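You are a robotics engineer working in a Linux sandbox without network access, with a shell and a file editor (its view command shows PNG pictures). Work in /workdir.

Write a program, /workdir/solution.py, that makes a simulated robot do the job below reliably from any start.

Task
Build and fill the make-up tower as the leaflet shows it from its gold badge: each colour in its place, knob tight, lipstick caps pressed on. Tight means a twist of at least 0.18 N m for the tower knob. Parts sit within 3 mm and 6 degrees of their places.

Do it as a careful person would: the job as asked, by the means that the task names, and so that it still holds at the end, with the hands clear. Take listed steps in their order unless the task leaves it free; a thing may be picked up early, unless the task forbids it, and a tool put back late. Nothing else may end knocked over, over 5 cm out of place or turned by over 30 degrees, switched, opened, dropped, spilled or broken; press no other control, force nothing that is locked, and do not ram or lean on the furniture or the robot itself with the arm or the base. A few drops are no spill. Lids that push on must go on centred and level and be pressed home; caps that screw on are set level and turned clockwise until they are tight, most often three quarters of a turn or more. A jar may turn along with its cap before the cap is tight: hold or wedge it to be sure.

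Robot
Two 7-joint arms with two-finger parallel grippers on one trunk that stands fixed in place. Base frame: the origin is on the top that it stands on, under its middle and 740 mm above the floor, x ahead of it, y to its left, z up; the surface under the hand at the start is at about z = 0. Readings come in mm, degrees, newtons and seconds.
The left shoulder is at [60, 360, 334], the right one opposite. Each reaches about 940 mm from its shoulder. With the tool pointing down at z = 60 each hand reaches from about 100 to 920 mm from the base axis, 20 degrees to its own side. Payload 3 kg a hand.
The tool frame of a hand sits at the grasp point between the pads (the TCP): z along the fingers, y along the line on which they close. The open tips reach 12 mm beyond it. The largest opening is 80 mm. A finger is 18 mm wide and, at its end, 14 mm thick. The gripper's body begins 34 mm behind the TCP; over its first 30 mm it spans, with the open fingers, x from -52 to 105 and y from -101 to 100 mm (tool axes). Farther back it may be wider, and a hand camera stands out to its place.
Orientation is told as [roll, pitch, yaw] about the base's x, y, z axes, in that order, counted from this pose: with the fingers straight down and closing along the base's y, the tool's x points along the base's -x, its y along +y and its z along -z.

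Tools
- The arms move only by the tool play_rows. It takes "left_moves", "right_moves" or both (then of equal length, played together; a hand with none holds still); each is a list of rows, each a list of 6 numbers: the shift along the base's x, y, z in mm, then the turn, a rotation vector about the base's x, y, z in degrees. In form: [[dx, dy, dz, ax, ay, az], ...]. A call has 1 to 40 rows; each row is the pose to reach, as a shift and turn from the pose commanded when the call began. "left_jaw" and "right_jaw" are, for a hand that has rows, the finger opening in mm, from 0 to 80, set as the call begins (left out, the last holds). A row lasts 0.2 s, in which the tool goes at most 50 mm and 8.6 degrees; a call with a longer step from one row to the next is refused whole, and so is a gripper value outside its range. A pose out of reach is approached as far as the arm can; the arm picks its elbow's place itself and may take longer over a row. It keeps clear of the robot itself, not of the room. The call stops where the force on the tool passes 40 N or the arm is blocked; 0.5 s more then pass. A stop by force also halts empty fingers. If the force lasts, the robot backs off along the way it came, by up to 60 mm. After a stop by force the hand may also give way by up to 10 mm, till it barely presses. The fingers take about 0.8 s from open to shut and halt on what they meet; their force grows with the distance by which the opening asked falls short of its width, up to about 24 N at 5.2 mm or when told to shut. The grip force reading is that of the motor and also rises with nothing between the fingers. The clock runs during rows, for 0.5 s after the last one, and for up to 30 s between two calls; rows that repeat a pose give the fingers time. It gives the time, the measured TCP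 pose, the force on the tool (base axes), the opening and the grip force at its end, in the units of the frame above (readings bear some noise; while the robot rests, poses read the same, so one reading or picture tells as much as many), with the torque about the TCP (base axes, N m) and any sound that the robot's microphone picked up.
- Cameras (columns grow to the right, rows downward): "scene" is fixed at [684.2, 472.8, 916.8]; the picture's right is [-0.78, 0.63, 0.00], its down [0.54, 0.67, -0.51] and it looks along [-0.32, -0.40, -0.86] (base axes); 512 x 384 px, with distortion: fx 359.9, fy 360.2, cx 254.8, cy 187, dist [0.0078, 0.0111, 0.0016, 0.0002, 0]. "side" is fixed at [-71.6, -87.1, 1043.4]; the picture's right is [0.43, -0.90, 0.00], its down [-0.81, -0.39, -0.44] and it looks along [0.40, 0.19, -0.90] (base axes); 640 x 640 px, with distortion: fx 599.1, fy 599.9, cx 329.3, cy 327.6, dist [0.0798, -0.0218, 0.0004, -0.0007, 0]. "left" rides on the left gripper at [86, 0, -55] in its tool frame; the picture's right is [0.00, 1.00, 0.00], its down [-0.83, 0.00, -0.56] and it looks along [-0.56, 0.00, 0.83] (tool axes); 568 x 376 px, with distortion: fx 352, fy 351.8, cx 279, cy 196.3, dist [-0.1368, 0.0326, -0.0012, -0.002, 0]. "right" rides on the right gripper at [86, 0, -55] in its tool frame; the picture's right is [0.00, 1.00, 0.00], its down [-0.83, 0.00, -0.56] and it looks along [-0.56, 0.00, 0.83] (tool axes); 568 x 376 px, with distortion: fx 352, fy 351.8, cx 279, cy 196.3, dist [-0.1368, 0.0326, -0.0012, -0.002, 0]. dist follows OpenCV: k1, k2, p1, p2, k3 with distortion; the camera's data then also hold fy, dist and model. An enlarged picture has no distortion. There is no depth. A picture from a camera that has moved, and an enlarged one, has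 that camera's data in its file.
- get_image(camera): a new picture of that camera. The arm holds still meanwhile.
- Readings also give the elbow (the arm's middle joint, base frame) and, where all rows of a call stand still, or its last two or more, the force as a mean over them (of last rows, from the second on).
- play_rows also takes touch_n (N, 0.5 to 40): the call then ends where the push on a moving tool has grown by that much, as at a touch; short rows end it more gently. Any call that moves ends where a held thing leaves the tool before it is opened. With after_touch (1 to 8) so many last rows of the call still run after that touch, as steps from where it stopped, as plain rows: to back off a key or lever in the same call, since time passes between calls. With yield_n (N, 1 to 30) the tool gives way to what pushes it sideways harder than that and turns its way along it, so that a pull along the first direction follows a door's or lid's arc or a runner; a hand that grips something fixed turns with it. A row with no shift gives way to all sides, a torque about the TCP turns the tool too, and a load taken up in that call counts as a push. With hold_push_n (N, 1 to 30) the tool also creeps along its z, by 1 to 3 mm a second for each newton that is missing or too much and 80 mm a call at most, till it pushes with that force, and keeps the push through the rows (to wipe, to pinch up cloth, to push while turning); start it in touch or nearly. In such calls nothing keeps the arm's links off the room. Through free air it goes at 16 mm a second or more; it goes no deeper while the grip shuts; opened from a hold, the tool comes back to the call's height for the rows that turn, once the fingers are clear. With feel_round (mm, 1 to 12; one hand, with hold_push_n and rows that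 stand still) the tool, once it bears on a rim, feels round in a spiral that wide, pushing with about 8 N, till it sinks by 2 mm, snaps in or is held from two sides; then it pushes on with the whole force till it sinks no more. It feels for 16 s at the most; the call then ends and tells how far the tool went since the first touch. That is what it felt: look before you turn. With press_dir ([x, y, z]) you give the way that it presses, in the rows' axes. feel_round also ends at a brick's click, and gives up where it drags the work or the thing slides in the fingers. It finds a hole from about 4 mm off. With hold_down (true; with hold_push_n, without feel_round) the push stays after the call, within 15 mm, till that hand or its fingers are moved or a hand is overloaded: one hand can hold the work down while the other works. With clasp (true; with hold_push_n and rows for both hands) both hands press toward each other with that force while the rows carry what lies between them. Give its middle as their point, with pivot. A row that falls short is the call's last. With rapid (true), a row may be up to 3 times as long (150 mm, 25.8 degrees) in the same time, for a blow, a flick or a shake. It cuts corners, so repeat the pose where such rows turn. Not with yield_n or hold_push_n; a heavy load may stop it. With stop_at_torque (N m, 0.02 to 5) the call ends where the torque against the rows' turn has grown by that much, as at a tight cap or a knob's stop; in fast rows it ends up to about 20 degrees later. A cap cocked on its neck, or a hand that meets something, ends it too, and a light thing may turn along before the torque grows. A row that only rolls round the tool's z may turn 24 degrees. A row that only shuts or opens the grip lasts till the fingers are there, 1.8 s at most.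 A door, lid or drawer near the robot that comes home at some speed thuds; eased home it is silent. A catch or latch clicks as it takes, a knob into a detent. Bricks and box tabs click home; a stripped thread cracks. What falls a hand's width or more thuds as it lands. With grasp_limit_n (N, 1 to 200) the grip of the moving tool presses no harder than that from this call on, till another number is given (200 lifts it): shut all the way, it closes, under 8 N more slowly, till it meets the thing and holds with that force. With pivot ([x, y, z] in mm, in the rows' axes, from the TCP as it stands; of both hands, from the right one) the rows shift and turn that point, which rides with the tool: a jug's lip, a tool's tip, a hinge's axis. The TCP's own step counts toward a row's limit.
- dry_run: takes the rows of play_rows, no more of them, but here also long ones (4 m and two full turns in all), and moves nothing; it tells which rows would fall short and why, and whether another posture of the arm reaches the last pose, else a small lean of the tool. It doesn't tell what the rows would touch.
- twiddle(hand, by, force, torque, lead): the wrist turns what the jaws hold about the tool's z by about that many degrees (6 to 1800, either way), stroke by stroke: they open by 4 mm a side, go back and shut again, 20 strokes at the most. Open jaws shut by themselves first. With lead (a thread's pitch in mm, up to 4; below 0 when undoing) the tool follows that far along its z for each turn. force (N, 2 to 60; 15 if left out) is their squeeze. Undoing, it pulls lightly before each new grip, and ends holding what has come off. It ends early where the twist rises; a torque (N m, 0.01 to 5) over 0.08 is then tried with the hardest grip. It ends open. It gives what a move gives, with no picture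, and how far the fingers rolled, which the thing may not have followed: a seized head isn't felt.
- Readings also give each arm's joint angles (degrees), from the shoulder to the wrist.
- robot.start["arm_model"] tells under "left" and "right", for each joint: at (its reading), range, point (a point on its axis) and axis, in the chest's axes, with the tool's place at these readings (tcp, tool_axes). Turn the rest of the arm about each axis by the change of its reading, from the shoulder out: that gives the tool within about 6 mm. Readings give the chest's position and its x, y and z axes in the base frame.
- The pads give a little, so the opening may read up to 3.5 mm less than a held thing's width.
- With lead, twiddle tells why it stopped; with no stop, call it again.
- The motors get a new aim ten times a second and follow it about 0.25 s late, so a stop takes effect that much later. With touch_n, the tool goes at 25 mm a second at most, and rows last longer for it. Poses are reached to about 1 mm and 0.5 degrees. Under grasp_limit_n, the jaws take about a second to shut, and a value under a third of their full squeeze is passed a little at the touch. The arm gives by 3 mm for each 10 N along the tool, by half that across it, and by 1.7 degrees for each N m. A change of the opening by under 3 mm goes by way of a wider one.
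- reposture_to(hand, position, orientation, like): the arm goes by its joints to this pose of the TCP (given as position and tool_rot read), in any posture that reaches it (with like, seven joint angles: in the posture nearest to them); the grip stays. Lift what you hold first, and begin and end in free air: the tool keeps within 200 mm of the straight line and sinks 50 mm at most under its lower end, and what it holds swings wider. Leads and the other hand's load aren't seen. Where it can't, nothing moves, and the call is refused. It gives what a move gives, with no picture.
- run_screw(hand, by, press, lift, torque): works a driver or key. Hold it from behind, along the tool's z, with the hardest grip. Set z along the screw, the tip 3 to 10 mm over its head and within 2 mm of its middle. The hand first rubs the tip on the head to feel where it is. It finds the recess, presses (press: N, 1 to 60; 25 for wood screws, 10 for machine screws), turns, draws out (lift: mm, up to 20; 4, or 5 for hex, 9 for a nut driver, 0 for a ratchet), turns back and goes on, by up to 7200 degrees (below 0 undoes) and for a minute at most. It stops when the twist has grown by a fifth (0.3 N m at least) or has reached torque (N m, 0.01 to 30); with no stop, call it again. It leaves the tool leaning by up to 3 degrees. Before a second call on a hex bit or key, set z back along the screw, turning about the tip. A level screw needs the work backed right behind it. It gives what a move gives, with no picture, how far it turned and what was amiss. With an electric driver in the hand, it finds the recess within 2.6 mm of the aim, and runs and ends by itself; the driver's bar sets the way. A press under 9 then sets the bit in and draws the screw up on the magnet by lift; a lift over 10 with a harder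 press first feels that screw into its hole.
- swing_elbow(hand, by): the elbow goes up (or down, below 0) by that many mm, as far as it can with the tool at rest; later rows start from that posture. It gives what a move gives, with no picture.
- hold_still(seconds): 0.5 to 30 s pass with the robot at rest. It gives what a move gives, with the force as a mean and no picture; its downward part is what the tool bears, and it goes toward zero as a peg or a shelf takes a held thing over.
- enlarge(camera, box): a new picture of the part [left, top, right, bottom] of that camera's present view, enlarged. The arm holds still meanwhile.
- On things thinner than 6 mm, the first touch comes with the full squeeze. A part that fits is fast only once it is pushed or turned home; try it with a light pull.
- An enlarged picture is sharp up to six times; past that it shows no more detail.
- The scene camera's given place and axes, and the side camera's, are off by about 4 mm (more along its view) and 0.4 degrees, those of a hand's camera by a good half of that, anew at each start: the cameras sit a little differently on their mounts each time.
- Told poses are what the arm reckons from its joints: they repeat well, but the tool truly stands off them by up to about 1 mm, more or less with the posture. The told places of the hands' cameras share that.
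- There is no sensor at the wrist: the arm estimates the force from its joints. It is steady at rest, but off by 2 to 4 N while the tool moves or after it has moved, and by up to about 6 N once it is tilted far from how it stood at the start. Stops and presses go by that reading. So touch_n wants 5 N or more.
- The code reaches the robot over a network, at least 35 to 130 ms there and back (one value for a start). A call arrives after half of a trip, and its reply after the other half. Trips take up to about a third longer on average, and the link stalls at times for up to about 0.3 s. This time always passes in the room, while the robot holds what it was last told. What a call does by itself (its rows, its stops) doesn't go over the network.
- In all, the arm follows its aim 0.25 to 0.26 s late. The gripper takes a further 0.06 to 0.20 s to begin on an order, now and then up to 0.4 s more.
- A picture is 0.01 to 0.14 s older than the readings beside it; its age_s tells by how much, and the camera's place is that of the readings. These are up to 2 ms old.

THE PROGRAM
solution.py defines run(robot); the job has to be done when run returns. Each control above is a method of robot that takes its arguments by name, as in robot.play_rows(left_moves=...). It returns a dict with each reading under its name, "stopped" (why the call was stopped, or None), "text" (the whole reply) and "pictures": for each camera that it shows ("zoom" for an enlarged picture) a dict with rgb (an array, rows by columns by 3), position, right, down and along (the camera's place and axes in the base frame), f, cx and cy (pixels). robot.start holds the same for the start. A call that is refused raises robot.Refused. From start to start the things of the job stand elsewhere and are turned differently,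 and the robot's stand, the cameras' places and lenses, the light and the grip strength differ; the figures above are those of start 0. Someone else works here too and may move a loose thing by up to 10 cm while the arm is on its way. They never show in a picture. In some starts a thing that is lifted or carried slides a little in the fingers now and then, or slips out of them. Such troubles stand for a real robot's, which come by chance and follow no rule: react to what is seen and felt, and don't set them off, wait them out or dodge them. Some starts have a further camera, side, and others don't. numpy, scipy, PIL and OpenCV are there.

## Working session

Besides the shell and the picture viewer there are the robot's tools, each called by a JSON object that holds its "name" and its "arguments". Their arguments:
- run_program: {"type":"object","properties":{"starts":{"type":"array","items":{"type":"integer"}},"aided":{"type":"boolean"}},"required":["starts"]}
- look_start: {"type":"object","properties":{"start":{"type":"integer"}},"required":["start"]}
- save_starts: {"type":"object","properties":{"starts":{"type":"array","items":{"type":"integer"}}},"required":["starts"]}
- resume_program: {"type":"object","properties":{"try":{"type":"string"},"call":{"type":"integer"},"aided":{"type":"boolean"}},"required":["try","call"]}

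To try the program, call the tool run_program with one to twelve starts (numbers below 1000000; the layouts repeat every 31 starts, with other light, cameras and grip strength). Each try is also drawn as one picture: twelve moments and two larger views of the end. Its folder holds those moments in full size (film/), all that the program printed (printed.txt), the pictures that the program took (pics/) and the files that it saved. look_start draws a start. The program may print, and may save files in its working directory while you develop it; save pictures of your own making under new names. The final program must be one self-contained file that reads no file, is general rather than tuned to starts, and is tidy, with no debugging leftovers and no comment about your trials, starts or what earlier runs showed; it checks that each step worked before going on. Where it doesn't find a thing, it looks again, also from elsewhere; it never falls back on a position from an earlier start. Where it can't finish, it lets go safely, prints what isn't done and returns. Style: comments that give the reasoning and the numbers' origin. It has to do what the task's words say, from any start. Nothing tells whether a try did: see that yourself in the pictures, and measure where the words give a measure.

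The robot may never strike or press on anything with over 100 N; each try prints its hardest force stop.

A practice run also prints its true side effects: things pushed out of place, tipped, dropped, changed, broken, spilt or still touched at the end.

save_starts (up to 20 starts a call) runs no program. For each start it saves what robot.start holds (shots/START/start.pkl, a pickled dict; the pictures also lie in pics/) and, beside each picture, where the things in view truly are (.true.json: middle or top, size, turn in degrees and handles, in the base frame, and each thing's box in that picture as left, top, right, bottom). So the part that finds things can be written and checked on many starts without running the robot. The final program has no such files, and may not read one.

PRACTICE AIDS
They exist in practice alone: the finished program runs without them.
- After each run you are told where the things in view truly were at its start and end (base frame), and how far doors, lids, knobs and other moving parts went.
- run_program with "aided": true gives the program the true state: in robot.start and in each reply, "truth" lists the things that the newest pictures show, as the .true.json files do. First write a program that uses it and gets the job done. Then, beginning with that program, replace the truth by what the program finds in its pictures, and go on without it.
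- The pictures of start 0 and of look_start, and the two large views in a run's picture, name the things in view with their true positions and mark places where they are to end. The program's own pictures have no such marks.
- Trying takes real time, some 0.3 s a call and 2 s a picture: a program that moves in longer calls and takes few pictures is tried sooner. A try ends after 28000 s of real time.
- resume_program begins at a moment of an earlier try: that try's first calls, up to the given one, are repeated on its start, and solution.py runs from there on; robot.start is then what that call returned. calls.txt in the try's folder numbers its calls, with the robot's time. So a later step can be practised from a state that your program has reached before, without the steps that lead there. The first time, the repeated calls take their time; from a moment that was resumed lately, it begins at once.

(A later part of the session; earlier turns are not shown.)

```bash
cd /workdir; ls; ls src dev; wc -l src/*; cat src/a_base.py src/b_parts.py
```

```text
dev
pics
runs
shots
solution.py
src
start0
dev:
__pycache__
blind.py
build.py
calls.py
col.py
common.py
dev
dims.py
f_job_old.py
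g1.pkl
g2.pkl
g_job_v1.py
harness.py
k0.py
k1.py
layouts.pkl
lib0.py
m.png
m2.png
m2.py
m3.py
m4.py
m5.py
meas.py
mk.py
mklay.py
mkstate.py
mock.py
mockall.sh
mont.py
ov.py
rep.py
room.py
runs
see.py
state.pkl
surv.py
survey0.py
t1.py
t10.py
t11.py
t12.py
t13.py
t14.py
t15.py
t16.py
t17.py
t18.py
t19.py
t2.py
t20.py
t21.py
t22.py
t23.py
t24.py
t25.py
t26.py
t27.py
t28.py
t29.py
t3.py
t30.py
t31.py
t32.py
t33.py
t34.py
t35.py
t36.py
t37.py
t38.py
t39.py
t4.py
t5.py
t6.py
t7.py
t8.py
t9.py
tr.py
x1.py
x2.py
x3.py
x4.py
x5.py
x6.py
x7.py
xc.py

src:
a_base.py
b_parts.py
c_vision.py
d_arm.py
e_rig.py
f_scene.py
g_job.py
  184 src/a_base.py
   48 src/b_parts.py
  409 src/c_vision.py
  136 src/d_arm.py
  183 src/e_rig.py
  352 src/f_scene.py
  490 src/g_job.py
 1802 total
"""Builds and fills the make-up tower with two arms and their hand cameras."""
import itertools
from collections import namedtuple
from contextlib import suppress
from copy import copy

import cv2
import numpy as np
from scipy.spatial.transform import Rotation

HANDS = ("left", "right")


class Trouble(Exception):
    """A step did not work out; whoever catches it tries again or gives up."""


class OutOfReach(Trouble):
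    """A way was turned down before the arm moved."""


class Lost(Trouble):
    """A thing has to be looked for again."""

    def __init__(self, thing, why="isn't where it was"):
        super().__init__(f"the {NAMES.get(thing.kind, thing.kind)} {why}")
        self.thing = thing


# ---------------------------------------------------------------- poses and solids
# Poses are 4 x 4 matrices. Lengths are in mm, angles in degrees.

def shift(x=0.0, y=0.0, z=0.0):
    pose = np.eye(4)
    pose[:3, 3] = x, y, z
    return pose


def turn(x=0.0, y=0.0, z=0.0):
    """The turn by this rotation vector."""
    pose = np.eye(4)
    pose[:3, :3] = Rotation.from_rotvec([x, y, z], degrees=True).as_matrix()
    return pose


def inverse(pose):
    return np.linalg.inv(pose)


def carried(pose, points):
    """The points, given in the pose's frame, in the outer frame."""
    return np.asarray(points, float) @ pose[:3, :3].T + pose[:3, 3]


def difference(start, goal):
    """Shift and rotation vector from start to goal, in the outer axes."""
    spin = Rotation.from_matrix(goal[:3, :3] @ start[:3, :3].T)
    return np.r_[goal[:3, 3] - start[:3, 3], spin.as_rotvec(degrees=True)]


def nudged(pose, change):
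    """The counterpart of difference: the pose after that shift and turn."""
    moved = turn(*change[3:]) @ pose
    moved[:3, 3] = pose[:3, 3] + change[:3]
    return moved


def heading(pose):
    return np.degrees(np.arctan2(pose[1, 0], pose[0, 0]))


def slant(pose):
    """The angle between the pose's z and the vertical."""
    return np.degrees(np.arccos(np.clip(pose[2, 2], -1, 1)))


def apart(a, b):
    """The level distance between two poses."""
    return np.linalg.norm(a[:2, 3] - b[:2, 3])


def lies(pose):
    return 45 < slant(pose) < 135


def alike(a, b):
    return apart(a, b) < 8 and abs(slant(a) - slant(b)) < 45


def unit(vectors):
    return vectors / (np.linalg.norm(vectors, axis=-1, keepdims=True) + 1e-12)


# A box, or a cylinder along its z. A cylinder may have a bore and a rounded upper edge.
Solid = namedtuple("Solid", "pose half paint round bore fillet", defaults=(False, 0.0, 0.0))


def cylinder(radius, low, high, paint=None, x=0.0, y=0.0, bore=0.0, fillet=0.0):
    half = np.array([radius, radius, (high - low) / 2])
    return Solid(shift(x, y, (low + high) / 2), half, paint, True, bore, fillet)


def box(xs, ys, zs, paint=None):
    spans = np.array([xs, ys, zs], float)
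    return Solid(shift(*spans.mean(1)), np.abs(spans[:, 1] - spans[:, 0]) / 2, paint)


def placed(pose, solids):
    return [solid._replace(pose=pose @ solid.pose) for solid in solids]


def top(solid):
    return solid.pose[2, 3] + np.abs(solid.pose[2, :3]) @ solid.half


def fourfold(solids):
    return [solid for k in range(4) for solid in placed(turn(z=90 * k), solids)]


def distance(points, solid):
    """From each point to the solid's surface, below zero inside it."""
    local = (points - solid.pose[:3, 3]) @ solid.pose[:3, :3]
    if solid.round:
        radius = np.hypot(local[..., 0], local[..., 1])
        wall = np.maximum(radius - solid.half[0], solid.bore - radius if solid.bore else -np.inf)
        out = np.stack([wall, np.abs(local[..., 2]) - solid.half[2]], -1)
    else:
        out = np.abs(local) - solid.half
    return np.linalg.norm(np.maximum(out, 0), axis=-1) + np.minimum(out.max(-1), 0)


def clearance(centres, radii, solids, enough=40.0):
    """The least gap between balls (the last but one axis) and solids, up to `enough`."""
    gap = np.full(centres.shape[:-2], enough)
    each = centres.reshape(-1, *centres.shape[-2:])
    low, high = each.min(0) - radii[:, None] - enough, each.max(0) + radii[:, None] + enough
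    for solid in solids:
        extent = np.abs(solid.pose[:3, :3]) @ solid.half
        middle = solid.pose[:3, 3]
        near = ((middle + extent > low) & (middle - extent < high)).all(1)
        if near.any():
            gap = np.minimum(gap, (distance(centres[..., near, :], solid) - radii[near]).min(-1))
    return gap


def round_span(start, rays, radius):
    """Where rays enter and leave an endless cylinder about the z axis."""
    square = rays[:, 0] ** 2 + rays[:, 1] ** 2 + 1e-12
    middle = -(rays[:, :2] @ start[:2]) / square
    half = middle ** 2 - (start[:2] @ start[:2] - radius ** 2) / square
    half = np.where(half > 0, np.sqrt(np.abs(half)), -np.inf)
    return middle - half, middle + half


def cast(origin, rays, solids):
    """For each ray, the number of the first solid that it meets (or -1) and the normal there."""
    depth, which = np.full(len(rays), np.inf), np.full(len(rays), -1)
    normals = np.tile([0.0, 0.0, 1.0], (len(rays), 1))
    for number, solid in enumerate(solids):
        towards = solid.pose[:3, 3] - origin
        along = rays @ towards
        near = np.flatnonzero(towards @ towards - along * np.abs(along) < solid.half @ solid.half)
        if not len(near):
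            continue
        start, local = -towards @ solid.pose[:3, :3], rays[near] @ solid.pose[:3, :3] + 1e-12
        enter = (-np.sign(local) * solid.half - start) / local
        leave = (np.sign(local) * solid.half - start) / local
        if solid.round:
            enter[:, 1] = -np.inf
            enter[:, 0], leave[:, 0] = round_span(start, local, solid.half[0])
        face, first, last = enter.argmax(1), enter.max(1), leave.min(1)
        normal = -np.eye(3)[face] * np.sign(local)
        if solid.round:
            inside = np.zeros(len(near), bool)
            if solid.bore:
                opens, closes = round_span(start, local, solid.bore)
                inside = (opens < first) & (first < closes)
                first = np.where(inside, closes, first)
            outward = unit((start + np.clip(first, 0, 1e4)[:, None] * local) * [1, 1, 0])
            normal = np.where(inside[:, None], -outward, np.where(face[:, None] == 0, outward, normal))
        hit = (0 < first) & (first < last) & (first < depth[near])
        depth[near[hit]], which[near[hit]] = first[hit], number
        normals[near[hit]] = normal[hit] @ solid.pose[:3, :3].T
    return which, normals, depth


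# ---------------------------------------------------------------- the things
# Sizes are measured in close pictures. Each thing's frame lies at the middle of its foot.

POTS = ("black", "yellow", "green", "blue")
LIPSTICKS = ("purple", "pink", "orange", "red")
NAMES = {**{colour: colour + " pot" for colour in POTS}, **{colour: colour + " lipstick" for colour in LIPSTICKS}}
FLOOR, DECK = 14.0, 70.0  # the heights on which the fins and pots, and the tray, come to rest
RING, SOCKET, FIN_MIDDLE = 53.2, 40.1, 48.0  # distances from the tower's axis

JAR = [cylinder(15, 0, 3), cylinder(18.8, 3, 23, "white")]  # a pot without its lid; the foot is rounded
SHAPES = {
    "base": [cylinder(83, 0, FLOOR, "white"), cylinder(87, 1.4, 24.2, "white", bore=83),
             box((-13, 13), (-13, 13), (FLOOR, DECK), "white"), box((-8, 8), (-8, 8), (DECK, 74.6), "white"),
             cylinder(3, 74.6, 90, "gold"),
             *fourfold([cylinder(23, FLOOR, 19, "white", RING / 2 ** 0.5, RING / 2 ** 0.5, bore=20.3),
                        *[box((13, 19), (1.75 * side, 4.75 * side), (FLOOR, 66), "white") for side in (-1, 1)],
                        *[box((76, 83), (1.75 * side, 4.75 * side), (FLOOR, 26), "white") for side in (-1, 1)]])],
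    "fin": [box((-34, 34), (-1.5, 1.5), (0, 55), "fin")],
    "tray": [cylinder(57.1, 0.8, 5.6, "white", bore=11.9),
             *fourfold([box((8.35, 12), (-12, 12), (0.8, 5.6), "white"),
                        cylinder(13.9, 5.6, 22, "white", SOCKET, bore=11.3)])],
    "knob": [cylinder(12.5, 0, 3.5, "gold"), cylinder(8, 3.5, 18, "gold"), cylinder(13, 18, 36, "gold", fillet=2.5)],
    "cap": [cylinder(10.3, 0, 37, "gold", fillet=0.5)],
    **{colour: [*JAR, cylinder(19.6, 23, 33, colour, fillet=1.5)] for colour in POTS},
    **{colour: [cylinder(10, 0, 34, colour), cylinder(7.5, 34, 52, "gold"), cylinder(6, 52, 62, colour, fillet=4)]
       for colour in LIPSTICKS},
    "black": [*JAR, cylinder(19.6, 23, 32.9, "black", fillet=1.5), cylinder(19.6, 32.9, 33, "shine", fillet=1.5)],
    "leaflet": placed(turn(y=-60), [box((0, 300), (-215, 215), (-6, 6))]),
    "fin rack": [box((-20, 20), (-60, 60), (0, 15), "dark wood")],
    "wooden rack": [box((-95, 95), (-22, 22), (0, 15), "wood")],
}


def on_its_side(radius, length):
    return [turn(z=yaw) @ shift(z=radius) @ turn(x=90) @ shift(z=-length / 2) for yaw in range(0, 360, 8)]


def on_its_head(length):
    return [shift(z=length) @ turn(x=180)]


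# The further ways in which a thing may rest after a fall. A cap on its head has its upright outline.
FALLEN = {"fin": [on_its_side(1.5, 55)], "cap": [on_its_side(10.3, 37)],
          "knob": [on_its_side(12.8, 36), on_its_head(36)],
          **{colour: [on_its_side(19.2, 33), on_its_head(33)] for colour in POTS},
          **{colour: [on_its_side(10, 62)] for colour in LIPSTICKS}}
```

```bash
cd /workdir; cat src/d_arm.py src/e_rig.py
```

```text
# ---------------------------------------------------------------- the arms

DOWN = np.diag([-1.0, 1.0, -1.0, 1.0])  # the tool's axes at roll, pitch and yaw zero
CAMERA = shift(86, 0, -55) @ turn(y=-34.18) @ turn(z=90)  # the hand camera in the tool frame, as told
PAD = 3.5  # the pads run from 5 behind the TCP to 12 beyond it; this is their middle

# The post between the arms with its foot and bracket, measured in pictures.
POST = [cylinder(50, 0, 50), cylinder(44, 50, 88), box((-125, 72), (-26, 26), (88, 104)),
        cylinder(27, 104, 118, None, -98), cylinder(16, 104, 1200)]


def tool_pose(position, yaw, lean=0.0):
    """Fingers down; a lean above zero lifts the camera's side of the hand."""
    return shift(*position) @ turn(z=yaw) @ turn(y=lean) @ DOWN


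def beads(start, end, count, radius):
    return np.c_[np.linspace(start, end, count), np.full(count, radius)]


def hand_balls(opening):
    """Balls (x, y, z, radius) in the tool frame that fill the gripper.

    A finger is 14 thick at its pad and flares to 26 at 21 behind the TCP.
    """
    balls = [beads((x, -89, -46), (x, 89, -46), 15, 12) for x in (-8, 8)]
    balls += [beads((0, -72, -72), (0, 72, -72), 7, 30), beads((0, -72, -122), (0, 72, -122), 2, 22),
              beads((-39, 0, -57), (-39, 0, -76), 2, 16), beads((88, 0, -64), (88, 0, -64), 1, 22),
              beads((40, 0, -86), (60, 0, -78), 2, 10), beads((0, 0, -128), (0, 0, -215), 3, 47)]
    for side, x in itertools.product((-1, 1), (-7, 0, 7)):
        tip, knuckle = side * (opening / 2 + 12), side * (opening / 2 + 24)
        balls += [beads((x, tip, 10), (1.1 * x, knuckle, -21), 6, 2),
                  beads((x, side * (opening / 2 + 2), 10), (1.1 * x, knuckle, -30), 2, 2)]
    return np.vstack(balls)


class Arm:
    """The kinematics and bulk of one arm, from the model that the robot tells."""

    def __init__(self, model, chest):
        self.at = np.array(model["at"], float)
        self.low, self.high = np.array(model["range"], float).T
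        self.points = carried(chest, model["point"])
        self.axes = unit(np.array(model["axis"]) @ chest[:3, :3].T)
        self.tool_at = shift(*carried(chest, model["tcp"]))
        axes = chest[:3, :3] @ np.array(model["tool_axes"]).T
        self.tool_at[:3, :3] = Rotation.from_matrix(axes).as_matrix()
        self.shoulder = shoulder = self.points[0]
        upper, elbow, wrist = self.points[2:5]
        forearm = wrist + self.axes[4] * ((elbow - wrist) @ self.axes[4])
        # The links are tubes of some 115 across; the joints' housings stand out along their axes.
        links = {1: [beads(shoulder - 72 * self.axes[1], shoulder + 72 * self.axes[1], 3, 58)],
                 2: [beads(shoulder, upper, 6, 60)[1:]],
                 3: [beads(elbow - 55 * self.axes[3], elbow + 55 * self.axes[3], 3, 58)],
                 4: [beads(forearm, wrist, 7, 56)[:-1]],
                 5: [beads(wrist - 75 * self.axes[5], wrist + 10 * self.axes[5], 3, 52)]}
        self.link_of = np.concatenate([[k] * len(b) for k, rows in links.items() for b in rows])
        self.link_balls = np.vstack([b for rows in links.values() for b in rows])
        x, y = shoulder[:2]
        self.foot = [cylinder(74, 0, 25, None, x, y), cylinder(64, 25, 140, None, x, y),
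                     cylinder(57, 140, 390, None, x, y),
                     box((x - 155, x), (y - 95, y + 95), (0, 25)), box((x - 130, x), (y - 65, y + 65), (25, 110))]

    def links(self, joints):
        """For rows of joint angles, how each link has moved from the model's posture."""
        angles = np.radians(joints - self.at)
        step = np.tile(np.eye(4), (len(joints), 1, 1))
        moves = [step.copy()]
        for axis, point, angle in zip(self.axes, self.points, angles.T):
            step[:, :3, :3] = Rotation.from_rotvec(angle[:, None] * axis).as_matrix()
            step[:, :3, 3] = point - step[:, :3, :3] @ point
            moves.append(moves[-1] @ step)
        return np.stack(moves, 1)

    def tool(self, joints):
        return self.links(joints)[:, 7] @ self.tool_at

    def balls(self, joints, in_hand):
        """Centres and radii of the links' balls, followed by those given in the tool frame."""
        links = self.links(joints)
        moves = links[:, self.link_of]
        on_arm = np.einsum("nbij,bj->nbi", moves[..., :3, :3], self.link_balls[:, :3]) + moves[..., :3, 3]
        tool = links[:, 7] @ self.tool_at
        on_tool = in_hand[:, :3] @ tool[:, :3, :3].transpose(0, 2, 1) + tool[:, None, :3, 3]
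        return np.concatenate([on_arm, on_tool], 1), np.r_[self.link_balls[:, 3], in_hand[:, 3]]

    def slack(self, joints):
        """How far the joints are from their nearest end."""
        return np.minimum(joints - self.low, self.high - joints).min(-1)

    def solve(self, poses, joints, rounds=40, wrap=True):
        """Joint angles for the poses by damped least squares from these, and which are reached."""
        joints = np.array(joints, float)
        low, high = self.low + 1.5, self.high - 1.5
        middle = (low[6] + high[6]) / 2
        low[6], high[6] = -np.inf, np.inf  # the last joint is wrapped into its range afterwards
        for k in range(rounds + 1):
            links = self.links(joints)
            tool = links[:, 7] @ self.tool_at
            spin = Rotation.from_matrix(poses[:, :3, :3] @ tool[:, :3, :3].transpose(0, 2, 1))
            error = np.c_[(poses[:, :3, 3] - tool[:, :3, 3]) / 300, spin.as_rotvec()]
            if k == rounds:
                break
            axes = np.einsum("nkij,kj->nki", links[:, :7, :3, :3], self.axes)
            points = np.einsum("nkij,kj->nki", links[:, :7, :3, :3], self.points) + links[:, :7, :3, 3]
            slopes = np.concatenate([np.cross(axes, tool[:, None, :3, 3] - points) / 300, axes], 2)
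            # The spare freedom keeps the elbow up and eases joints out of the last 15 degrees of their range.
            wish = np.radians(np.maximum(low + 15 - joints, 0) - np.maximum(joints - high + 15, 0))
            wish[:, 2] -= np.radians(joints[:, 2]) / 2
            wish *= 0.3 * (k < rounds - 4)
            # A joint that is pressed against its end leaves the work to the others.
            pull = np.einsum("nki,ni->nk", slopes, error)
            slopes[((joints <= low) & (pull < 0)) | ((joints >= high) & (pull > 0))] = 0
            rest = error - np.einsum("nki,nk->ni", slopes, wish)
            square = slopes.transpose(0, 2, 1) @ slopes + 1e-3 * np.eye(6)
            step = wish + (slopes @ np.linalg.solve(square, rest[..., None]))[..., 0]
            step *= np.minimum(1, 0.4 / (np.abs(step).max(1, keepdims=True) + 1e-9))
            joints = np.clip(joints + np.degrees(step), low, high)
        if wrap:
            joints[:, 6] = (joints[:, 6] - middle + 180) % 360 - 180 + middle
        return joints, (np.linalg.norm(error, axis=1) < 1 / 300) & (self.slack(joints) > 1)

    def seeds(self, poses):
        """Starting angles: elbow up, and swung round to face each pose."""
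        towards = poses[:, :3, 3] - 150 * poses[:, :3, 2] - self.shoulder
        joints = np.tile([0.0, 10, 0, 130, 0, 50, 0], (len(poses), 1))
        joints[:, 0] += np.degrees(np.arctan2(towards[:, 1], towards[:, 0])) * self.axes[0, 2]
        # The last joint starts so that the hand is already turned the right way round.
        reached = self.tool(joints)
        spin = Rotation.from_matrix(reached[:, :3, :3].transpose(0, 2, 1) @ poses[:, :3, :3]).as_quat()
        joints[:, 6] += np.degrees(2 * np.arctan2(spin[:, 2], spin[:, 3])) * (self.axes[6] @ self.tool_at[:3, 2])
        return joints

    def posture(self, pose):
        return self.solve(pose[None], self.seeds(pose[None]))[0][0]


# ---------------------------------------------------------------- driving a hand

TRAVEL = 210.0  # the TCP's height on the way: a fin hangs 43 below it, and the full tower is 147 high
HOVER = 80.0  # this far over a thing the hand camera has it in the middle of its picture
EMPTY = 1.2  # a smaller opening holds nothing: a fin, the thinnest thing, reads 2.4
TABLE = box((-2000, 2000), (-2000, 2000), (-50, 0))


def raised(pose, height=TRAVEL):
    return shift(z=max(0, height - pose[2, 3])) @ pose


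def paced(poses, step=45.0, angle=7.5):
    """Rows at an even pace along a string of poses. A row may go 50 mm and turn 8.6 degrees."""
    changes = np.array([difference(a, b) for a, b in zip(poses, poses[1:])])
    lengths = np.maximum(np.linalg.norm(changes[:, :3], axis=1) / step, np.linalg.norm(changes[:, 3:], axis=1) / angle)
    ends = np.cumsum(lengths + 1e-9)
    marks = np.linspace(0, ends[-1], int(ends[-1]) + 2)[1:]
    legs = np.minimum(np.searchsorted(ends, marks), len(ends) - 1)
    return [nudged(poses[k + 1], changes[k] * (mark - ends[k]) / (lengths[k] + 1e-9)) for k, mark in zip(legs, marks)]


def spaced(start, end, step):
    """Even steps from one number to another, both included."""
    return np.linspace(start, end, int(np.ceil(abs(end - start) / step)) + 1)


class Hand:
    """One arm with its gripper, its camera and what it holds."""

    def __init__(self, robot, name):
        chest = shift(*robot.start["chest position"])
        chest[:3, :3] = np.array(robot.start["chest axes"]).T
        self.robot, self.name, self.arm = robot, name, Arm(robot.start["arm_model"][name], chest)
        self.side = 1 if name == "left" else -1
        self.mount = np.eye(4)  # how the camera sits off its told place
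        self.greys, self.offsets = [], []
        self.load = self.held = None  # the thing in the fingers, and its pose in the tool frame
        # High up before its own shoulder, a hand is out of the other one's way.
        self.rest = tool_pose((360, 440 * self.side, 560), 0)
        self.resting = self.bulk(self.arm.posture(self.rest))
        self.aim, self.readings = np.eye(4), 0
        self.read(robot.start)

    def read(self, reply):
        """Takes in the readings. The arm repeats more finely than they tell, so its aim follows their mean."""
        self.pose = shift(*reply[self.name + "_position"])
        self.pose[:3, :3] = Rotation.from_euler("xyz", reply[self.name + "_tool_rot"], degrees=True).as_matrix()
        self.pose = self.pose @ DOWN
        self.joints = np.array(reply[self.name + "_joint angles"], float)
        self.width = reply[self.name + "_width"]
        self.force, self.torque = (np.array(reply[self.name + key]) for key in ("_force", "_ft_torque"))
        off = difference(self.aim, self.pose)
        lost = reply["stopped"] or np.linalg.norm(off[:3]) > 2.5 or np.linalg.norm(off[3:]) > 1.5
        self.readings = 1 if lost else min(self.readings + 1, 6)
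        self.aim = nudged(self.aim, off / self.readings)
        self.heard = reply.get("heard")
        if self.load and self.width < EMPTY:
            dropped, self.load = self.load, None
            dropped.pose = self.pose @ self.held
            note("DROPPED", dropped.kind, dropped.pose, reply["stopped"], self.heard)
            raise Lost(dropped)
        if self.load:
            self.load.pose = self.pose @ self.held

    def rows(self, poses):
        """Past half a turn a rotation vector flips over, but the robot wants it carried on."""
        rows = np.array([difference(self.aim, pose) for pose in poses])
        for before, spin in zip(rows[:, 3:], rows[1:, 3:]):
            spin[:] = min(spin, spin - 360 * unit(spin), key=lambda same: np.linalg.norm(same - before))
        return rows

    def play(self, poses, jaw=None, **options):
        """Goes through the poses and tells why it stopped, if it did."""
        if jaw is not None:
            options[self.name + "_jaw"] = float(jaw)
        while poses:
            # A call has 40 rows at most, and its rotation vectors have to stay under half a turn.
            turns = np.array([np.linalg.norm(difference(self.aim, pose)[3:]) for pose in poses[:40]])
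            count = np.argmax(np.r_[turns, 180] > 160)
            reply = self.robot.play_rows(**{self.name + "_moves": self.rows(poses[:count]).tolist()}, **options)
            self.aim, poses = poses[count - 1], poses[count:]
            self.read(reply)
            if reply["stopped"]:
                return reply["stopped"]
            poses = poses and paced([self.aim, poses[0]], 48, 8.2) + poses[1:]
            options.pop(self.name + "_jaw", None)
        return None

    def press(self, poses, **options):
        """Like play, against something that the arm gives way to: its aim stays where it was sent."""
        stopped = self.play(poses, **options)
        self.aim = self.aim if stopped else poses[-1]
        return stopped

    def line(self, *goals, step=45.0, **options):
        """Straight from goal to goal."""
        legs = zip([self.aim, *goals], goals)
        return self.play([pose for leg in legs for pose in paced(leg, step)], **options)

    def jaws(self, opening, **options):
        self.play([self.aim], opening, **options)

    def can_follow(self, poses):
        """Whether the robot itself finds all of these poses in reach."""
        rows = self.rows(poses)[::-max(3, len(poses) // 39 + 1)][::-1]
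        return "fall short" not in self.robot.dry_run(**{self.name + "_moves": rows.tolist()})["text"]

    def twisted(self):
        """How far the joints have wandered from the elbow-up posture, which they do over many moves."""
        return np.abs(self.joints - self.arm.posture(self.pose))[:6].max()

    def untwist(self):
        """Goes to the resting pose joint by joint."""
        with suppress(self.robot.Refused):
            reply = self.robot.reposture_to(hand=self.name, position=self.rest[:3, 3].tolist(), orientation=[0, 0, 0],
                                            like=self.arm.posture(self.rest).tolist())
            note("UNTWIST", self.name, self.joints, reply[self.name + "_joint angles"], reply["stopped"])
            self.aim = self.rest
            self.read(reply)

    def steady_torque(self):
        """The mean of a few readings at rest; a single one is off by about 0.05 N m."""
        torques = []
        for _ in range(4):
            self.read(self.robot.hold_still(seconds=0.5))
            torques.append(self.torque)
        note("torques", np.array(torques)[:, 2])
        return np.mean(torques, 0)

    def bulk(self, joints):
        """The arm as solids, for the other one to keep off."""
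        centres, radii = self.arm.balls(joints[None], beads((0, 0, -30), (0, 0, -200), 3, 105))
        return [cylinder(r, z - r, z + r, None, x, y) for (x, y, z), r in zip(centres[0], radii)] + self.arm.foot

    def look(self):
        """A new picture. The colour cast belongs to the camera, the brightness to each picture."""
        data = self.robot.get_image(camera=self.name)["pictures"][self.name]
        grey = table_grey(data["rgb"])
        self.greys.append(grey / grey.mean())
        # The cast is taken from the first pictures, which show mostly table.
        grey = np.median(self.greys[:5], 0) * grey.mean()
        # The camera's told place is steadier than the readings, but stands off them by a fixed shift.
        tool = camera_pose(data) @ inverse(CAMERA)
        self.offsets.append(self.pose[:3, 3] - tool[:3, 3])
        self.pose = shift(*np.mean(self.offsets, 0)) @ tool
        if self.load:
            self.load.pose = self.pose @ self.held
        half = self.width / 2
        fingers = [solid for side in (-1, 1)
                   for solid in (box((-10.5, 10.5), (side * (half - 1.5), side * (half + 15)), (-7, 11)),
                                 box((-12, 12), (side * (half + 2), side * (half + 28)), (-40, -5)))]
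        riders = placed(self.pose, fingers) + (self.load.solids() if self.load else [])
        return Picture(data, grey, self.pose @ CAMERA @ self.mount, riders)

    def calibrate(self, pictures):
        """Finds the camera's true place on its mount from the open fingers, and corrects the pictures.

        The black pads show two sure edges: the tip, and the seam to the white finger. Their places
        are means over many pictures. The unpainted boxes keep all other edges out of the fit.
        """
        pads, fingers = [], []
        for side in (-1, 1):
            inner, groove, seam, outer = side * (self.width / 2 + np.array([0, 3.5, 9.4, 14]))
            pads.append(box((0, 9), (groove, seam), (-3, 9.3), "pad"))
            fingers += [box((0, 9), (seam, outer), (-3, 9.3), "white"), box((-9, 9.1), (inner, groove), (-3, 9.4)),
                        box((-9, 9.1), (inner, outer), (-9, -3))]
        changes = []
        for picture in pictures:
            tool, bare = picture.camera @ inverse(CAMERA), picture.without(len(picture.riders))
            mount = fit([bare], pads, tool, placed(tool, fingers), (0,) * 6, reaches=(7, 4, 2, 1, 0.7),
                        camera_spread=(2, 2, 3, 0.1, 0.1, 0.15))[1]
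            changes.append(difference(np.eye(4), mount))
        self.mount = nudged(np.eye(4), np.median(changes, 0))
        for picture in pictures:
            picture.camera = picture.camera @ self.mount


def camera_at(position, yaw, lean):
    """The tool pose that has the hand camera at this position."""
    return tool_pose(position, yaw, lean) @ shift(*-CAMERA[:3, 3])
```

```bash
cd /workdir; cat src/f_scene.py
```

```text
# ---------------------------------------------------------------- keeping track of the things

class Thing:
    """Something on the table, in a hand, or on another thing: in the fin rack or in the tower."""

    def __init__(self, kind, pose, on=None):
        self.kind, self.pose, self.shape, self.on = kind, pose, SHAPES[kind], on

    def solids(self):
        return placed(self.pose, self.shape)

    def root(self):
        return self.on.root() if self.on else self


# What to look for, plain things first: each hides its part of the pictures from the later ones.
# `period` is the turn after which it looks the same; `least` lies between the matches of the thing
# itself and those of its look-alikes.
Sought = namedtuple("Sought", "count paint period least")
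SOUGHT = {"tray": Sought(1, "white", 90, 0.25), "fin rack": Sought(1, "fin", 180, 0.25),
          "wooden rack": Sought(1, "wood", 180, 0.6), **{colour: Sought(1, colour, 0, 0.4) for colour in POTS[1:]},
          **{colour: Sought(1, colour, 0, 0.12) for colour in LIPSTICKS[::-1]},
          "knob": Sought(1, "gold", 0, 0.3), "cap": Sought(4, "gold", 0, 0.35), "black": Sought(1, "black", 0, 0.5),
          "fin": Sought(4, "fin", 180, 0.25), "base": Sought(1, "white", 90, 0.2)}
IN_RACK = [shift(0, 34 * k, 4) for k in (-1.5, -0.5, 0.5, 1.5)]
FULL_RACK = SHAPES["fin rack"] + [solid for slot in IN_RACK for solid in placed(slot, SHAPES["fin"])]
# Camera position, yaw and lean for the left hand; with their mirror images they cover the table.
VIEWS = [((440, 350, 480), 0, 34), ((400, 30, 480), 0, 24), ((230, 110, 450), 0, 38),
         ((250, 170, 430), -10, 62), ((240, 420, 450), 0, 40)]
OTHER_VIEWS = [((420, 520, 430), 30, 30), ((480, 200, 430), 0, 10), ((330, 60, 400), -40, 34),
               ((200, 130, 380), 30, 55), ((260, 560, 400), -20, 40)]


class Scene:
    """The two hands and all that is known to be round them."""

    def __init__(self, robot):
        self.hands = [Hand(robot, name) for name in HANDS]
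        self.things, self.base, self.setbacks = [], None, (Trouble, robot.Refused)
        self.refused = []  # hands and poses that didn't work out
        self.doubted = []  # things that a closer look didn't bear out

    def all(self, kind):
        return [thing for thing in self.things if thing.kind == kind]

    def others(self, *skipped):
        """The solids that stand on the table."""
        skipped = [*skipped, *[hand.load for hand in self.hands]]
        return [*POST, *[solid for hand in self.hands for solid in hand.arm.foot],
                *[solid for thing in self.things if thing not in skipped for solid in thing.solids()]]

    def other(self, hand):
        return self.hands[hand is self.hands[0]]

    # ------------------------------------------------------------ moving through free air

    def costs(self, hand, tools, ways, opening, skipped=None):
        """For each tool pose, how awkward it is to come down to it along its way; inf if it can't be done."""
        costs = np.full(len(tools), np.inf)
        stations = np.repeat(tools[:, None], 7, 1)
        stations[..., :3, 3] += np.array([0, 10, 22, 36, 55, HOVER, HOVER])[:, None] * ways[:, None]
        stations[:, -1, 2, 3] = np.maximum(stations[:, -1, 2, 3], TRAVEL)
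        balls, solids = hand_balls(opening), [TABLE, *self.others(skipped)]
        centres = balls[:, :3] @ stations[..., :3, :3].swapaxes(-1, -2) + stations[..., None, :3, 3]
        gaps = clearance(centres, balls[:, 3], solids, 12).min(1)
        free = (gaps > 0.5) & (np.linalg.norm(tools[:, :2, 3] - hand.arm.shoulder[:2], axis=1) < 900)
        for other, tool in self.refused:
            free &= (other is not hand) | (np.abs(tools - tool)[:, :3].max(1) > [0.1, 0.1, 0.1, 8]).any(1)
        if free.any():
            poses = stations[free][:, [0, -2, -1]].reshape(-1, 4, 4)
            joints, reached = hand.arm.solve(poses, hand.arm.seeds(poses), 25)
            centres, radii = hand.arm.balls(joints, balls[balls[:, 3] > 20])
            tall = POST[-1:] + [solid for leaflet in self.all("leaflet") for solid in leaflet.solids()]
            room = np.minimum(clearance(centres[:, 11:], radii[11:], self.other(hand).resting, 70) - 20,
                              clearance(centres[:, 11:], radii[11:], tall, 50))
            slack = np.where(reached & (room > 10), hand.arm.slack(joints), -np.inf).reshape(-1, 3).min(1)
            rolled = np.ptp(joints[:, 6].reshape(-1, 3), axis=1) > 90
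            swung = np.abs(joints[:, 2]).reshape(-1, 3).max(1)  # the robot may swing its elbow the other way
            costs[free] = (10 / gaps[free] + np.maximum(20 - slack, 0) / 8 + np.where(rolled, np.inf, swung / 20)
                           + np.maximum(40 - room.reshape(-1, 3).min(1), 0) / 15)
        return costs

    def route(self, hand, goal):
        """Rows up, across and down to the goal. Across, the joints turn evenly, which keeps them in range."""
        arm, ends = hand.arm, np.array([raised(hand.aim), raised(goal)])
        # Detours lead through the open space before the shoulder, or up and away from the post at either end.
        poses = np.array([*ends, tool_pose((380, 280 * hand.side, 380), 0),
                          *[shift(x, 100 * hand.side, 150) @ pose for pose in ends for x in (0, 100)]])
        (start, end, home, *aside), reached = arm.solve(poses, arm.seeds(poses))
        if not reached[1]:
            return []
        start[6] += 360 * round((hand.joints[6] - start[6]) / 360)
        tall = POST + self.other(hand).bulk(self.other(hand).joints)
        solids, balls = self.others() + tall, hand_balls(80)
        best = None
        vias = [[]] + [[np.r_[q, (start[6] + end[6]) * share / 2 + home[6] * (1 - share)]]
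                       for q in (home[:6], (start + end + home)[:6] / 3) for share in (1, 0.5)]
        vias += [[np.r_[home[:6], start[6]], np.r_[home[:6], end[6]]], *np.array(aside)[reached[3:], None]]
        for via in vias:
            knots = [start, *via, end]
            joints = np.vstack([np.linspace(a, b, 40) for a, b in zip(knots, knots[1:])])
            poses = np.array([raised(pose) for pose in arm.tool(joints)])
            centres, radii = arm.balls(arm.solve(poses[::2], joints[::2], 6, False)[0], balls)
            links = len(arm.link_balls)
            gaps = np.minimum(clearance(centres[:, links:], radii[links:], solids),
                              clearance(centres[:, 12:links], radii[12:links], tall))
            # The ends may be close to something; the way between them should be no closer.
            short = min(25, gaps[0] - 2, gaps[-1] - 2) - gaps.min()
            if best is None or short < best[0]:
                best = short, gaps.min(), poses
            if short <= 0:
                break
        if best[1] < 3:
            return []
        step = 28 if hand.load else 45  # what slips out at speed flies far
        legs = [hand.aim, ends[0]], [ends[0], *best[2][1:-1], ends[1]], [ends[1], goal]
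        return [pose for leg in legs for pose in paced(leg, step)]

    def way_to(self, hand, goal, then=()):
        """The rows to the goal, once the robot has agreed to them and to the further poses."""
        self.park(self.other(hand))
        if not hand.load and hand.twisted() > 75:
            self.park(hand)
        rows = self.route(hand, goal)
        if not rows or then and not hand.can_follow([*rows, *then]):
            self.refused.append((hand, [goal, *then][-1]))
            raise OutOfReach(f"the {hand.name} hand has no way there")
        return rows

    def go(self, hand, goal, then=()):
        stopped = hand.play(self.way_to(hand, goal, then), None if hand.load else 80)
        if stopped or np.abs(difference(hand.pose, goal)).max() > 6:
            self.refused.append((hand, [goal, *then][-1]))
            raise Trouble(f"the {hand.name} hand didn't arrive ({stopped})")

    def park(self, hand):
        if np.abs(difference(hand.pose, hand.rest)).max() > 10:
            hand.play(self.route(hand, hand.rest) or paced([hand.aim, raised(hand.aim, 320)]))
        if np.abs(difference(hand.pose, hand.rest)).max() > 10 or hand.twisted() > 45:
            hand.untwist()

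    # ------------------------------------------------------------ looking

    def overview(self, hand, views):
        pictures = []
        for (x, y, z), yaw, lean in views:
            view = camera_at((x, y * hand.side, z), yaw * hand.side, lean)
            with suppress(OutOfReach):
                self.go(hand, view, [view] * (views is not VIEWS))
                pictures.append(hand.look())
        return pictures

    def views_round(self, pose, height, suits=lambda eye: True):
        """Yields pictures of a place from one side after the other, for as long as they are asked for."""
        views = np.array([shift(*pose[:2, 3]) @ turn(z=yaw) @ camera_at((-190, 0, height), 0, 0)
                          for yaw in range(-120, 181, 60)])
        able = {hand: self.costs(hand, views, np.zeros((len(views), 3)), 80) < 3 for hand in self.hands}
        wanted = np.array([suits((view @ CAMERA)[:3, 3]) for view in views])
        for hand in sorted(self.hands, key=lambda hand: (bool(hand.load), -able[hand].sum())):
            for k in np.flatnonzero(able[hand] & wanted):
                with suppress(OutOfReach):
                    self.go(hand, views[k], [views[k]])
                    wanted[k] = False
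                    yield hand.look()

    def ever_wider(self, pose):
        """Yields sets of pictures: round the place, if one is given, and then of the whole table."""
        if pose is not None:
            yield list(itertools.islice(self.views_round(pose, 320), 3))
        for views in (VIEWS, OTHER_VIEWS):
            yield [picture for hand in self.hands for picture in self.overview(hand, views)]

    def survey(self):
        """Finds the leaflet, which is in the arms' way, then the base, all loose things and the badge."""
        pictures = []
        for views in (VIEWS, OTHER_VIEWS):
            for hand in self.hands:
                new = self.overview(hand, views)
                if views is VIEWS:
                    hand.calibrate(new)
                pictures += new
            overview = Overview(pictures)
            leaflet = overview.leaflet()
            self.things = [] if leaflet is None else [Thing("leaflet", leaflet)]
            found = overview.find(SHAPES["base"][:2], "white", [np.eye(4)], self.others(), 3)
            note("base", leaflet, found)
            if self.things and found and found[0][0] > SOUGHT["base"].least:
                self.base = Thing("base", found[0][1])
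                self.things.append(self.base)
                self.find_missing(pictures)
                if not self.find_badge():
                    raise Trouble("the badge wasn't found")
                return
        raise Trouble("the base wasn't found" if self.things else "the leaflet wasn't found")

    def outfit(self, thing):
        """The shape of a thing with its fins or lipsticks, whose colours give sure edges, and all other solids."""
        parts = [thing] + [part for part in self.things if part.on is thing and part.kind in ("fin", *LIPSTICKS)]
        return [solid for part in parts for solid in placed(inverse(thing.pose), part.solids())], self.others(*parts)

    def whole(self, root):
        """The shape of a thing with all that is on it, and all other solids."""
        parts = [thing for thing in self.things if thing.root() is root]
        return [solid for part in parts for solid in placed(inverse(root.pose), part.solids())], self.others(*parts)

    def find_badge(self):
        """Turns the base's frame to the badge, which is outside the rim in line with a slot. Tells if it was seen."""
        base, pictures, found = self.base, [], None
        shape, others = self.whole(base)
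        patch = np.array([turn(z=angle)[:3, 0] * 88 + [0, 0, z] for angle in range(-7, 8, 2) for z in (8, 12, 16)])
        for picture in self.views_round(base.pose, 225):
            pictures.append(picture)
            if len(pictures) < 2:
                continue
            pose = fit(pictures, base.shape[:2], base.pose, others, reaches=(8, 4, 2))[0]
            pose = settle(pictures[-3:], shape, [pose @ turn(z=yaw) for yaw in range(-45, 45, 3)], 2, others, 2)
            gold = [[], [], [], []]
            for k, view in itertools.product(range(4), pictures):
                points = carried(pose @ turn(z=90 * k), patch)
                shown = view.shows(points, others + placed(pose, shape))
                if unit(view.camera[:3, 3] - points[0]) @ (pose @ turn(z=90 * k))[:3, 0] > 0.2 and shown.mean() > 0.4:
                    gold[k].append(likeness(view.at(view.pixels(points[shown])[None]), "gold").mean())
            # The badge shows as 0.6 or more and the bare rim as next to nothing. A side that no picture
            # shows counts as between them, so that it is taken in the end if the other three are bare.
            scores = [max(side, default=0.3) for side in gold]
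            note("badge", pose, scores, match(pictures, shape, pose, others))
            second, best = sorted(scores)[-2:]
            found = pose @ turn(z=90 * np.argmax(scores)) if best > second + 0.2 else None
            if found is not None and best > 0.5:
                break
        if found is not None:
            self.move(base, found)
        return found is not None

    def find_missing(self, pictures, fallen=None):
        """Adds the things that aren't known yet; those of one kind may also have fallen over."""
        overview = Overview(pictures)
        for kind, (count, paint, period, least) in SOUGHT.items():
            if len(self.all(kind)) == count:
                continue
            shape = FULL_RACK if kind == "fin rack" else SHAPES[kind]
            rests = [[turn(z=yaw) for yaw in range(0, period or 1, 4)], *FALLEN.get(kind, []) * (kind == fallen)]
            found = [item for poses in rests
                     for item in overview.find(shape, paint, poses, self.others(), 8 if paint in ("gold", "black") else 4)]
            found = [(score - 0.15 * sum(t.kind == kind and alike(t.pose, pose) for t in self.doubted), pose)
                     for score, pose in found]
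            note(kind, sorted(found, key=lambda item: -item[0])[:count + 2 - len(self.all(kind))])
            for score, pose in sorted(found, key=lambda item: -item[0]):
                known, middle = self.all(kind), carried(pose, [[0, 0, 18]])
                free = clearance(middle, np.zeros(1), [solid for thing in known for solid in thing.solids()]) > 5
                if score > least and len(known) < count and free:
                    self.things.append(Thing(kind, pose))
                    if kind == "fin rack":
                        self.things += [Thing("fin", pose @ slot, self.things[-1]) for slot in IN_RACK]

    def look_for(self, kind, near=None):
        """Looks till one more thing of this kind is known."""
        known = len(self.all(kind))
        for pictures in self.ever_wider(near):
            self.find_missing(pictures, kind)
            for cap in self.all(kind)[known:] if kind == "cap" else ():
                self.find_mouth(cap)
            if len(self.all(kind)) > known:
                return
        raise Trouble(f"the {NAMES.get(kind, kind)} wasn't found")

    def find_mouth(self, cap):
        """Turns a cap's pose end for end, if need be. Its closed end is an even disc, its mouth is streaked."""
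        def facing(eye):
            return unit(eye - carried(cap.pose, [0, 0, 18.5])) @ cap.pose[:3, 2]

        for picture in self.views_round(cap.pose, 225, lambda eye: abs(facing(eye)) > 0.5):
            cap.pose, score = self.locate(cap, [picture], 6)
            closed = facing(picture.camera[:3, 3]) > 0
            points = carried(cap.pose, disc(6.5, 1) + [0, 0, 37 * closed])
            if score > SOUGHT["cap"].least and picture.shows(points, self.others(cap)).all():
                shades = picture.at(picture.pixels(points)[None]).mean(-1)
                note("mouth", cap.pose, closed, shades.std() / shades.mean())
                if closed == (shades.std() > 0.13 * shades.mean()):
                    cap.pose = cap.pose @ on_its_head(37)[0]
                return

    def follow(self, root, pictures):
        """Finds the tower or the fin rack, with all that is on it, up to 100 mm from its place. Tells if it did."""
        (shape, others), pose = self.whole(root), root.pose
        # What shows of it changes on the way, hence the steps.
        for radius, step, yaws in ((115, 5, range(-40, 41, 10)), (30, 3, range(-45, 46, 5))):
            pose = search(pictures, shape, [pose @ turn(z=yaw) for yaw in yaws], disc(radius, step), others, step)
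        pose = settle(pictures, shape, [pose], 6, others)
        if root is not self.base:  # the dark rack shows little; its fins are the proof
            shape, others = shape[1:], others + placed(pose, shape[:1])
        score = match(pictures, shape, pose, others) or 0
        note("again", root.kind, difference(root.pose, pose), score)
        if score > SOUGHT[root.kind].least:
            self.move(root, pose)
        return score > SOUGHT[root.kind].least

    def find_again(self, lost):
        """Finds a thing that isn't where it was, by itself or with what it is on."""
        root = lost.root()
        if root is self.base or root is not lost:
            for pictures in self.ever_wider(root.pose):
                if self.follow(root, pictures := nearest(pictures, root.pose, 3)) or root is not self.base:
                    break
            else:
                raise Trouble("the tower wasn't found again")
            if root is self.base:
                self.find_badge()
            sought = SOUGHT[lost.kind]
            score = match(pictures, lost.shape, lost.pose, self.others(lost), sought.paint) or 0
            note("still there", lost.kind, score)
            if lost is root or any(thing.on is lost for thing in self.things) or score > sought.least:
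                return
        self.things.remove(lost)
        self.doubted.append(lost)
        self.look_for(lost.kind, lost.pose)

    def locate(self, thing, pictures, radius, rise=0.6, whole=False):
        """The thing's pose near the known one, and how well the newest picture shows it there."""
        shape, others = self.whole(thing) if whole else self.outfit(thing)
        yaws = (0, -5, 5, -10, 10) if radius > 5 and (SOUGHT[thing.kind].period or lies(thing.pose)) else (0,)
        poses = [nudged(thing.pose, np.r_[np.zeros(5), yaw]) for yaw in yaws]
        # The arm's own error in height, up to 1 mm, would shift what it sees aslant; so the height is fitted too.
        pose = settle(pictures, shape, poses, radius, others, 1.5, (10, 10, rise, 0, 0, 5))
        score = match(pictures[-1:], shape, pose, others, SOUGHT[thing.kind].paint) or 0
        note("locate" if rise < 1 else "sits", thing.kind, difference(thing.pose, pose), score)
        pose[2, 3] = thing.pose[2, 3]
        return pose, score

    def confirm(self, thing, pictures, radius):
        """Brings the pose of a thing, or of the tower that it is part of, up to date."""
        in_tower = thing.root() is self.base
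        if in_tower and radius > 5:  # a white part by itself may also match when it is turned
            self.move(self.base, self.locate(self.base, pictures, radius, whole=True)[0])
        pose, score = self.locate(thing, pictures, 1 if in_tower else radius)
        self.move(thing, pose)
        least = SOUGHT[thing.kind].least
        if in_tower:
            # Even in the hand's shade the tower matches by 0.19, and at a wrong place by 0.11 at the most.
            shape, others = self.whole(self.base)
            score, least = match(pictures[-1:], shape, self.base.pose, others) or 0, 0.14
            note("tower", score)
        if score < least:
            raise Lost(thing)

    def move(self, thing, pose):
        """A fin has play in the rack; all else moves with what it is on, and what is on it."""
        change = pose @ inverse(thing.pose)
        for part in [thing] if thing.kind == "fin" else [t for t in self.things if t.root() is thing.root()]:
            part.pose = change @ part.pose
```

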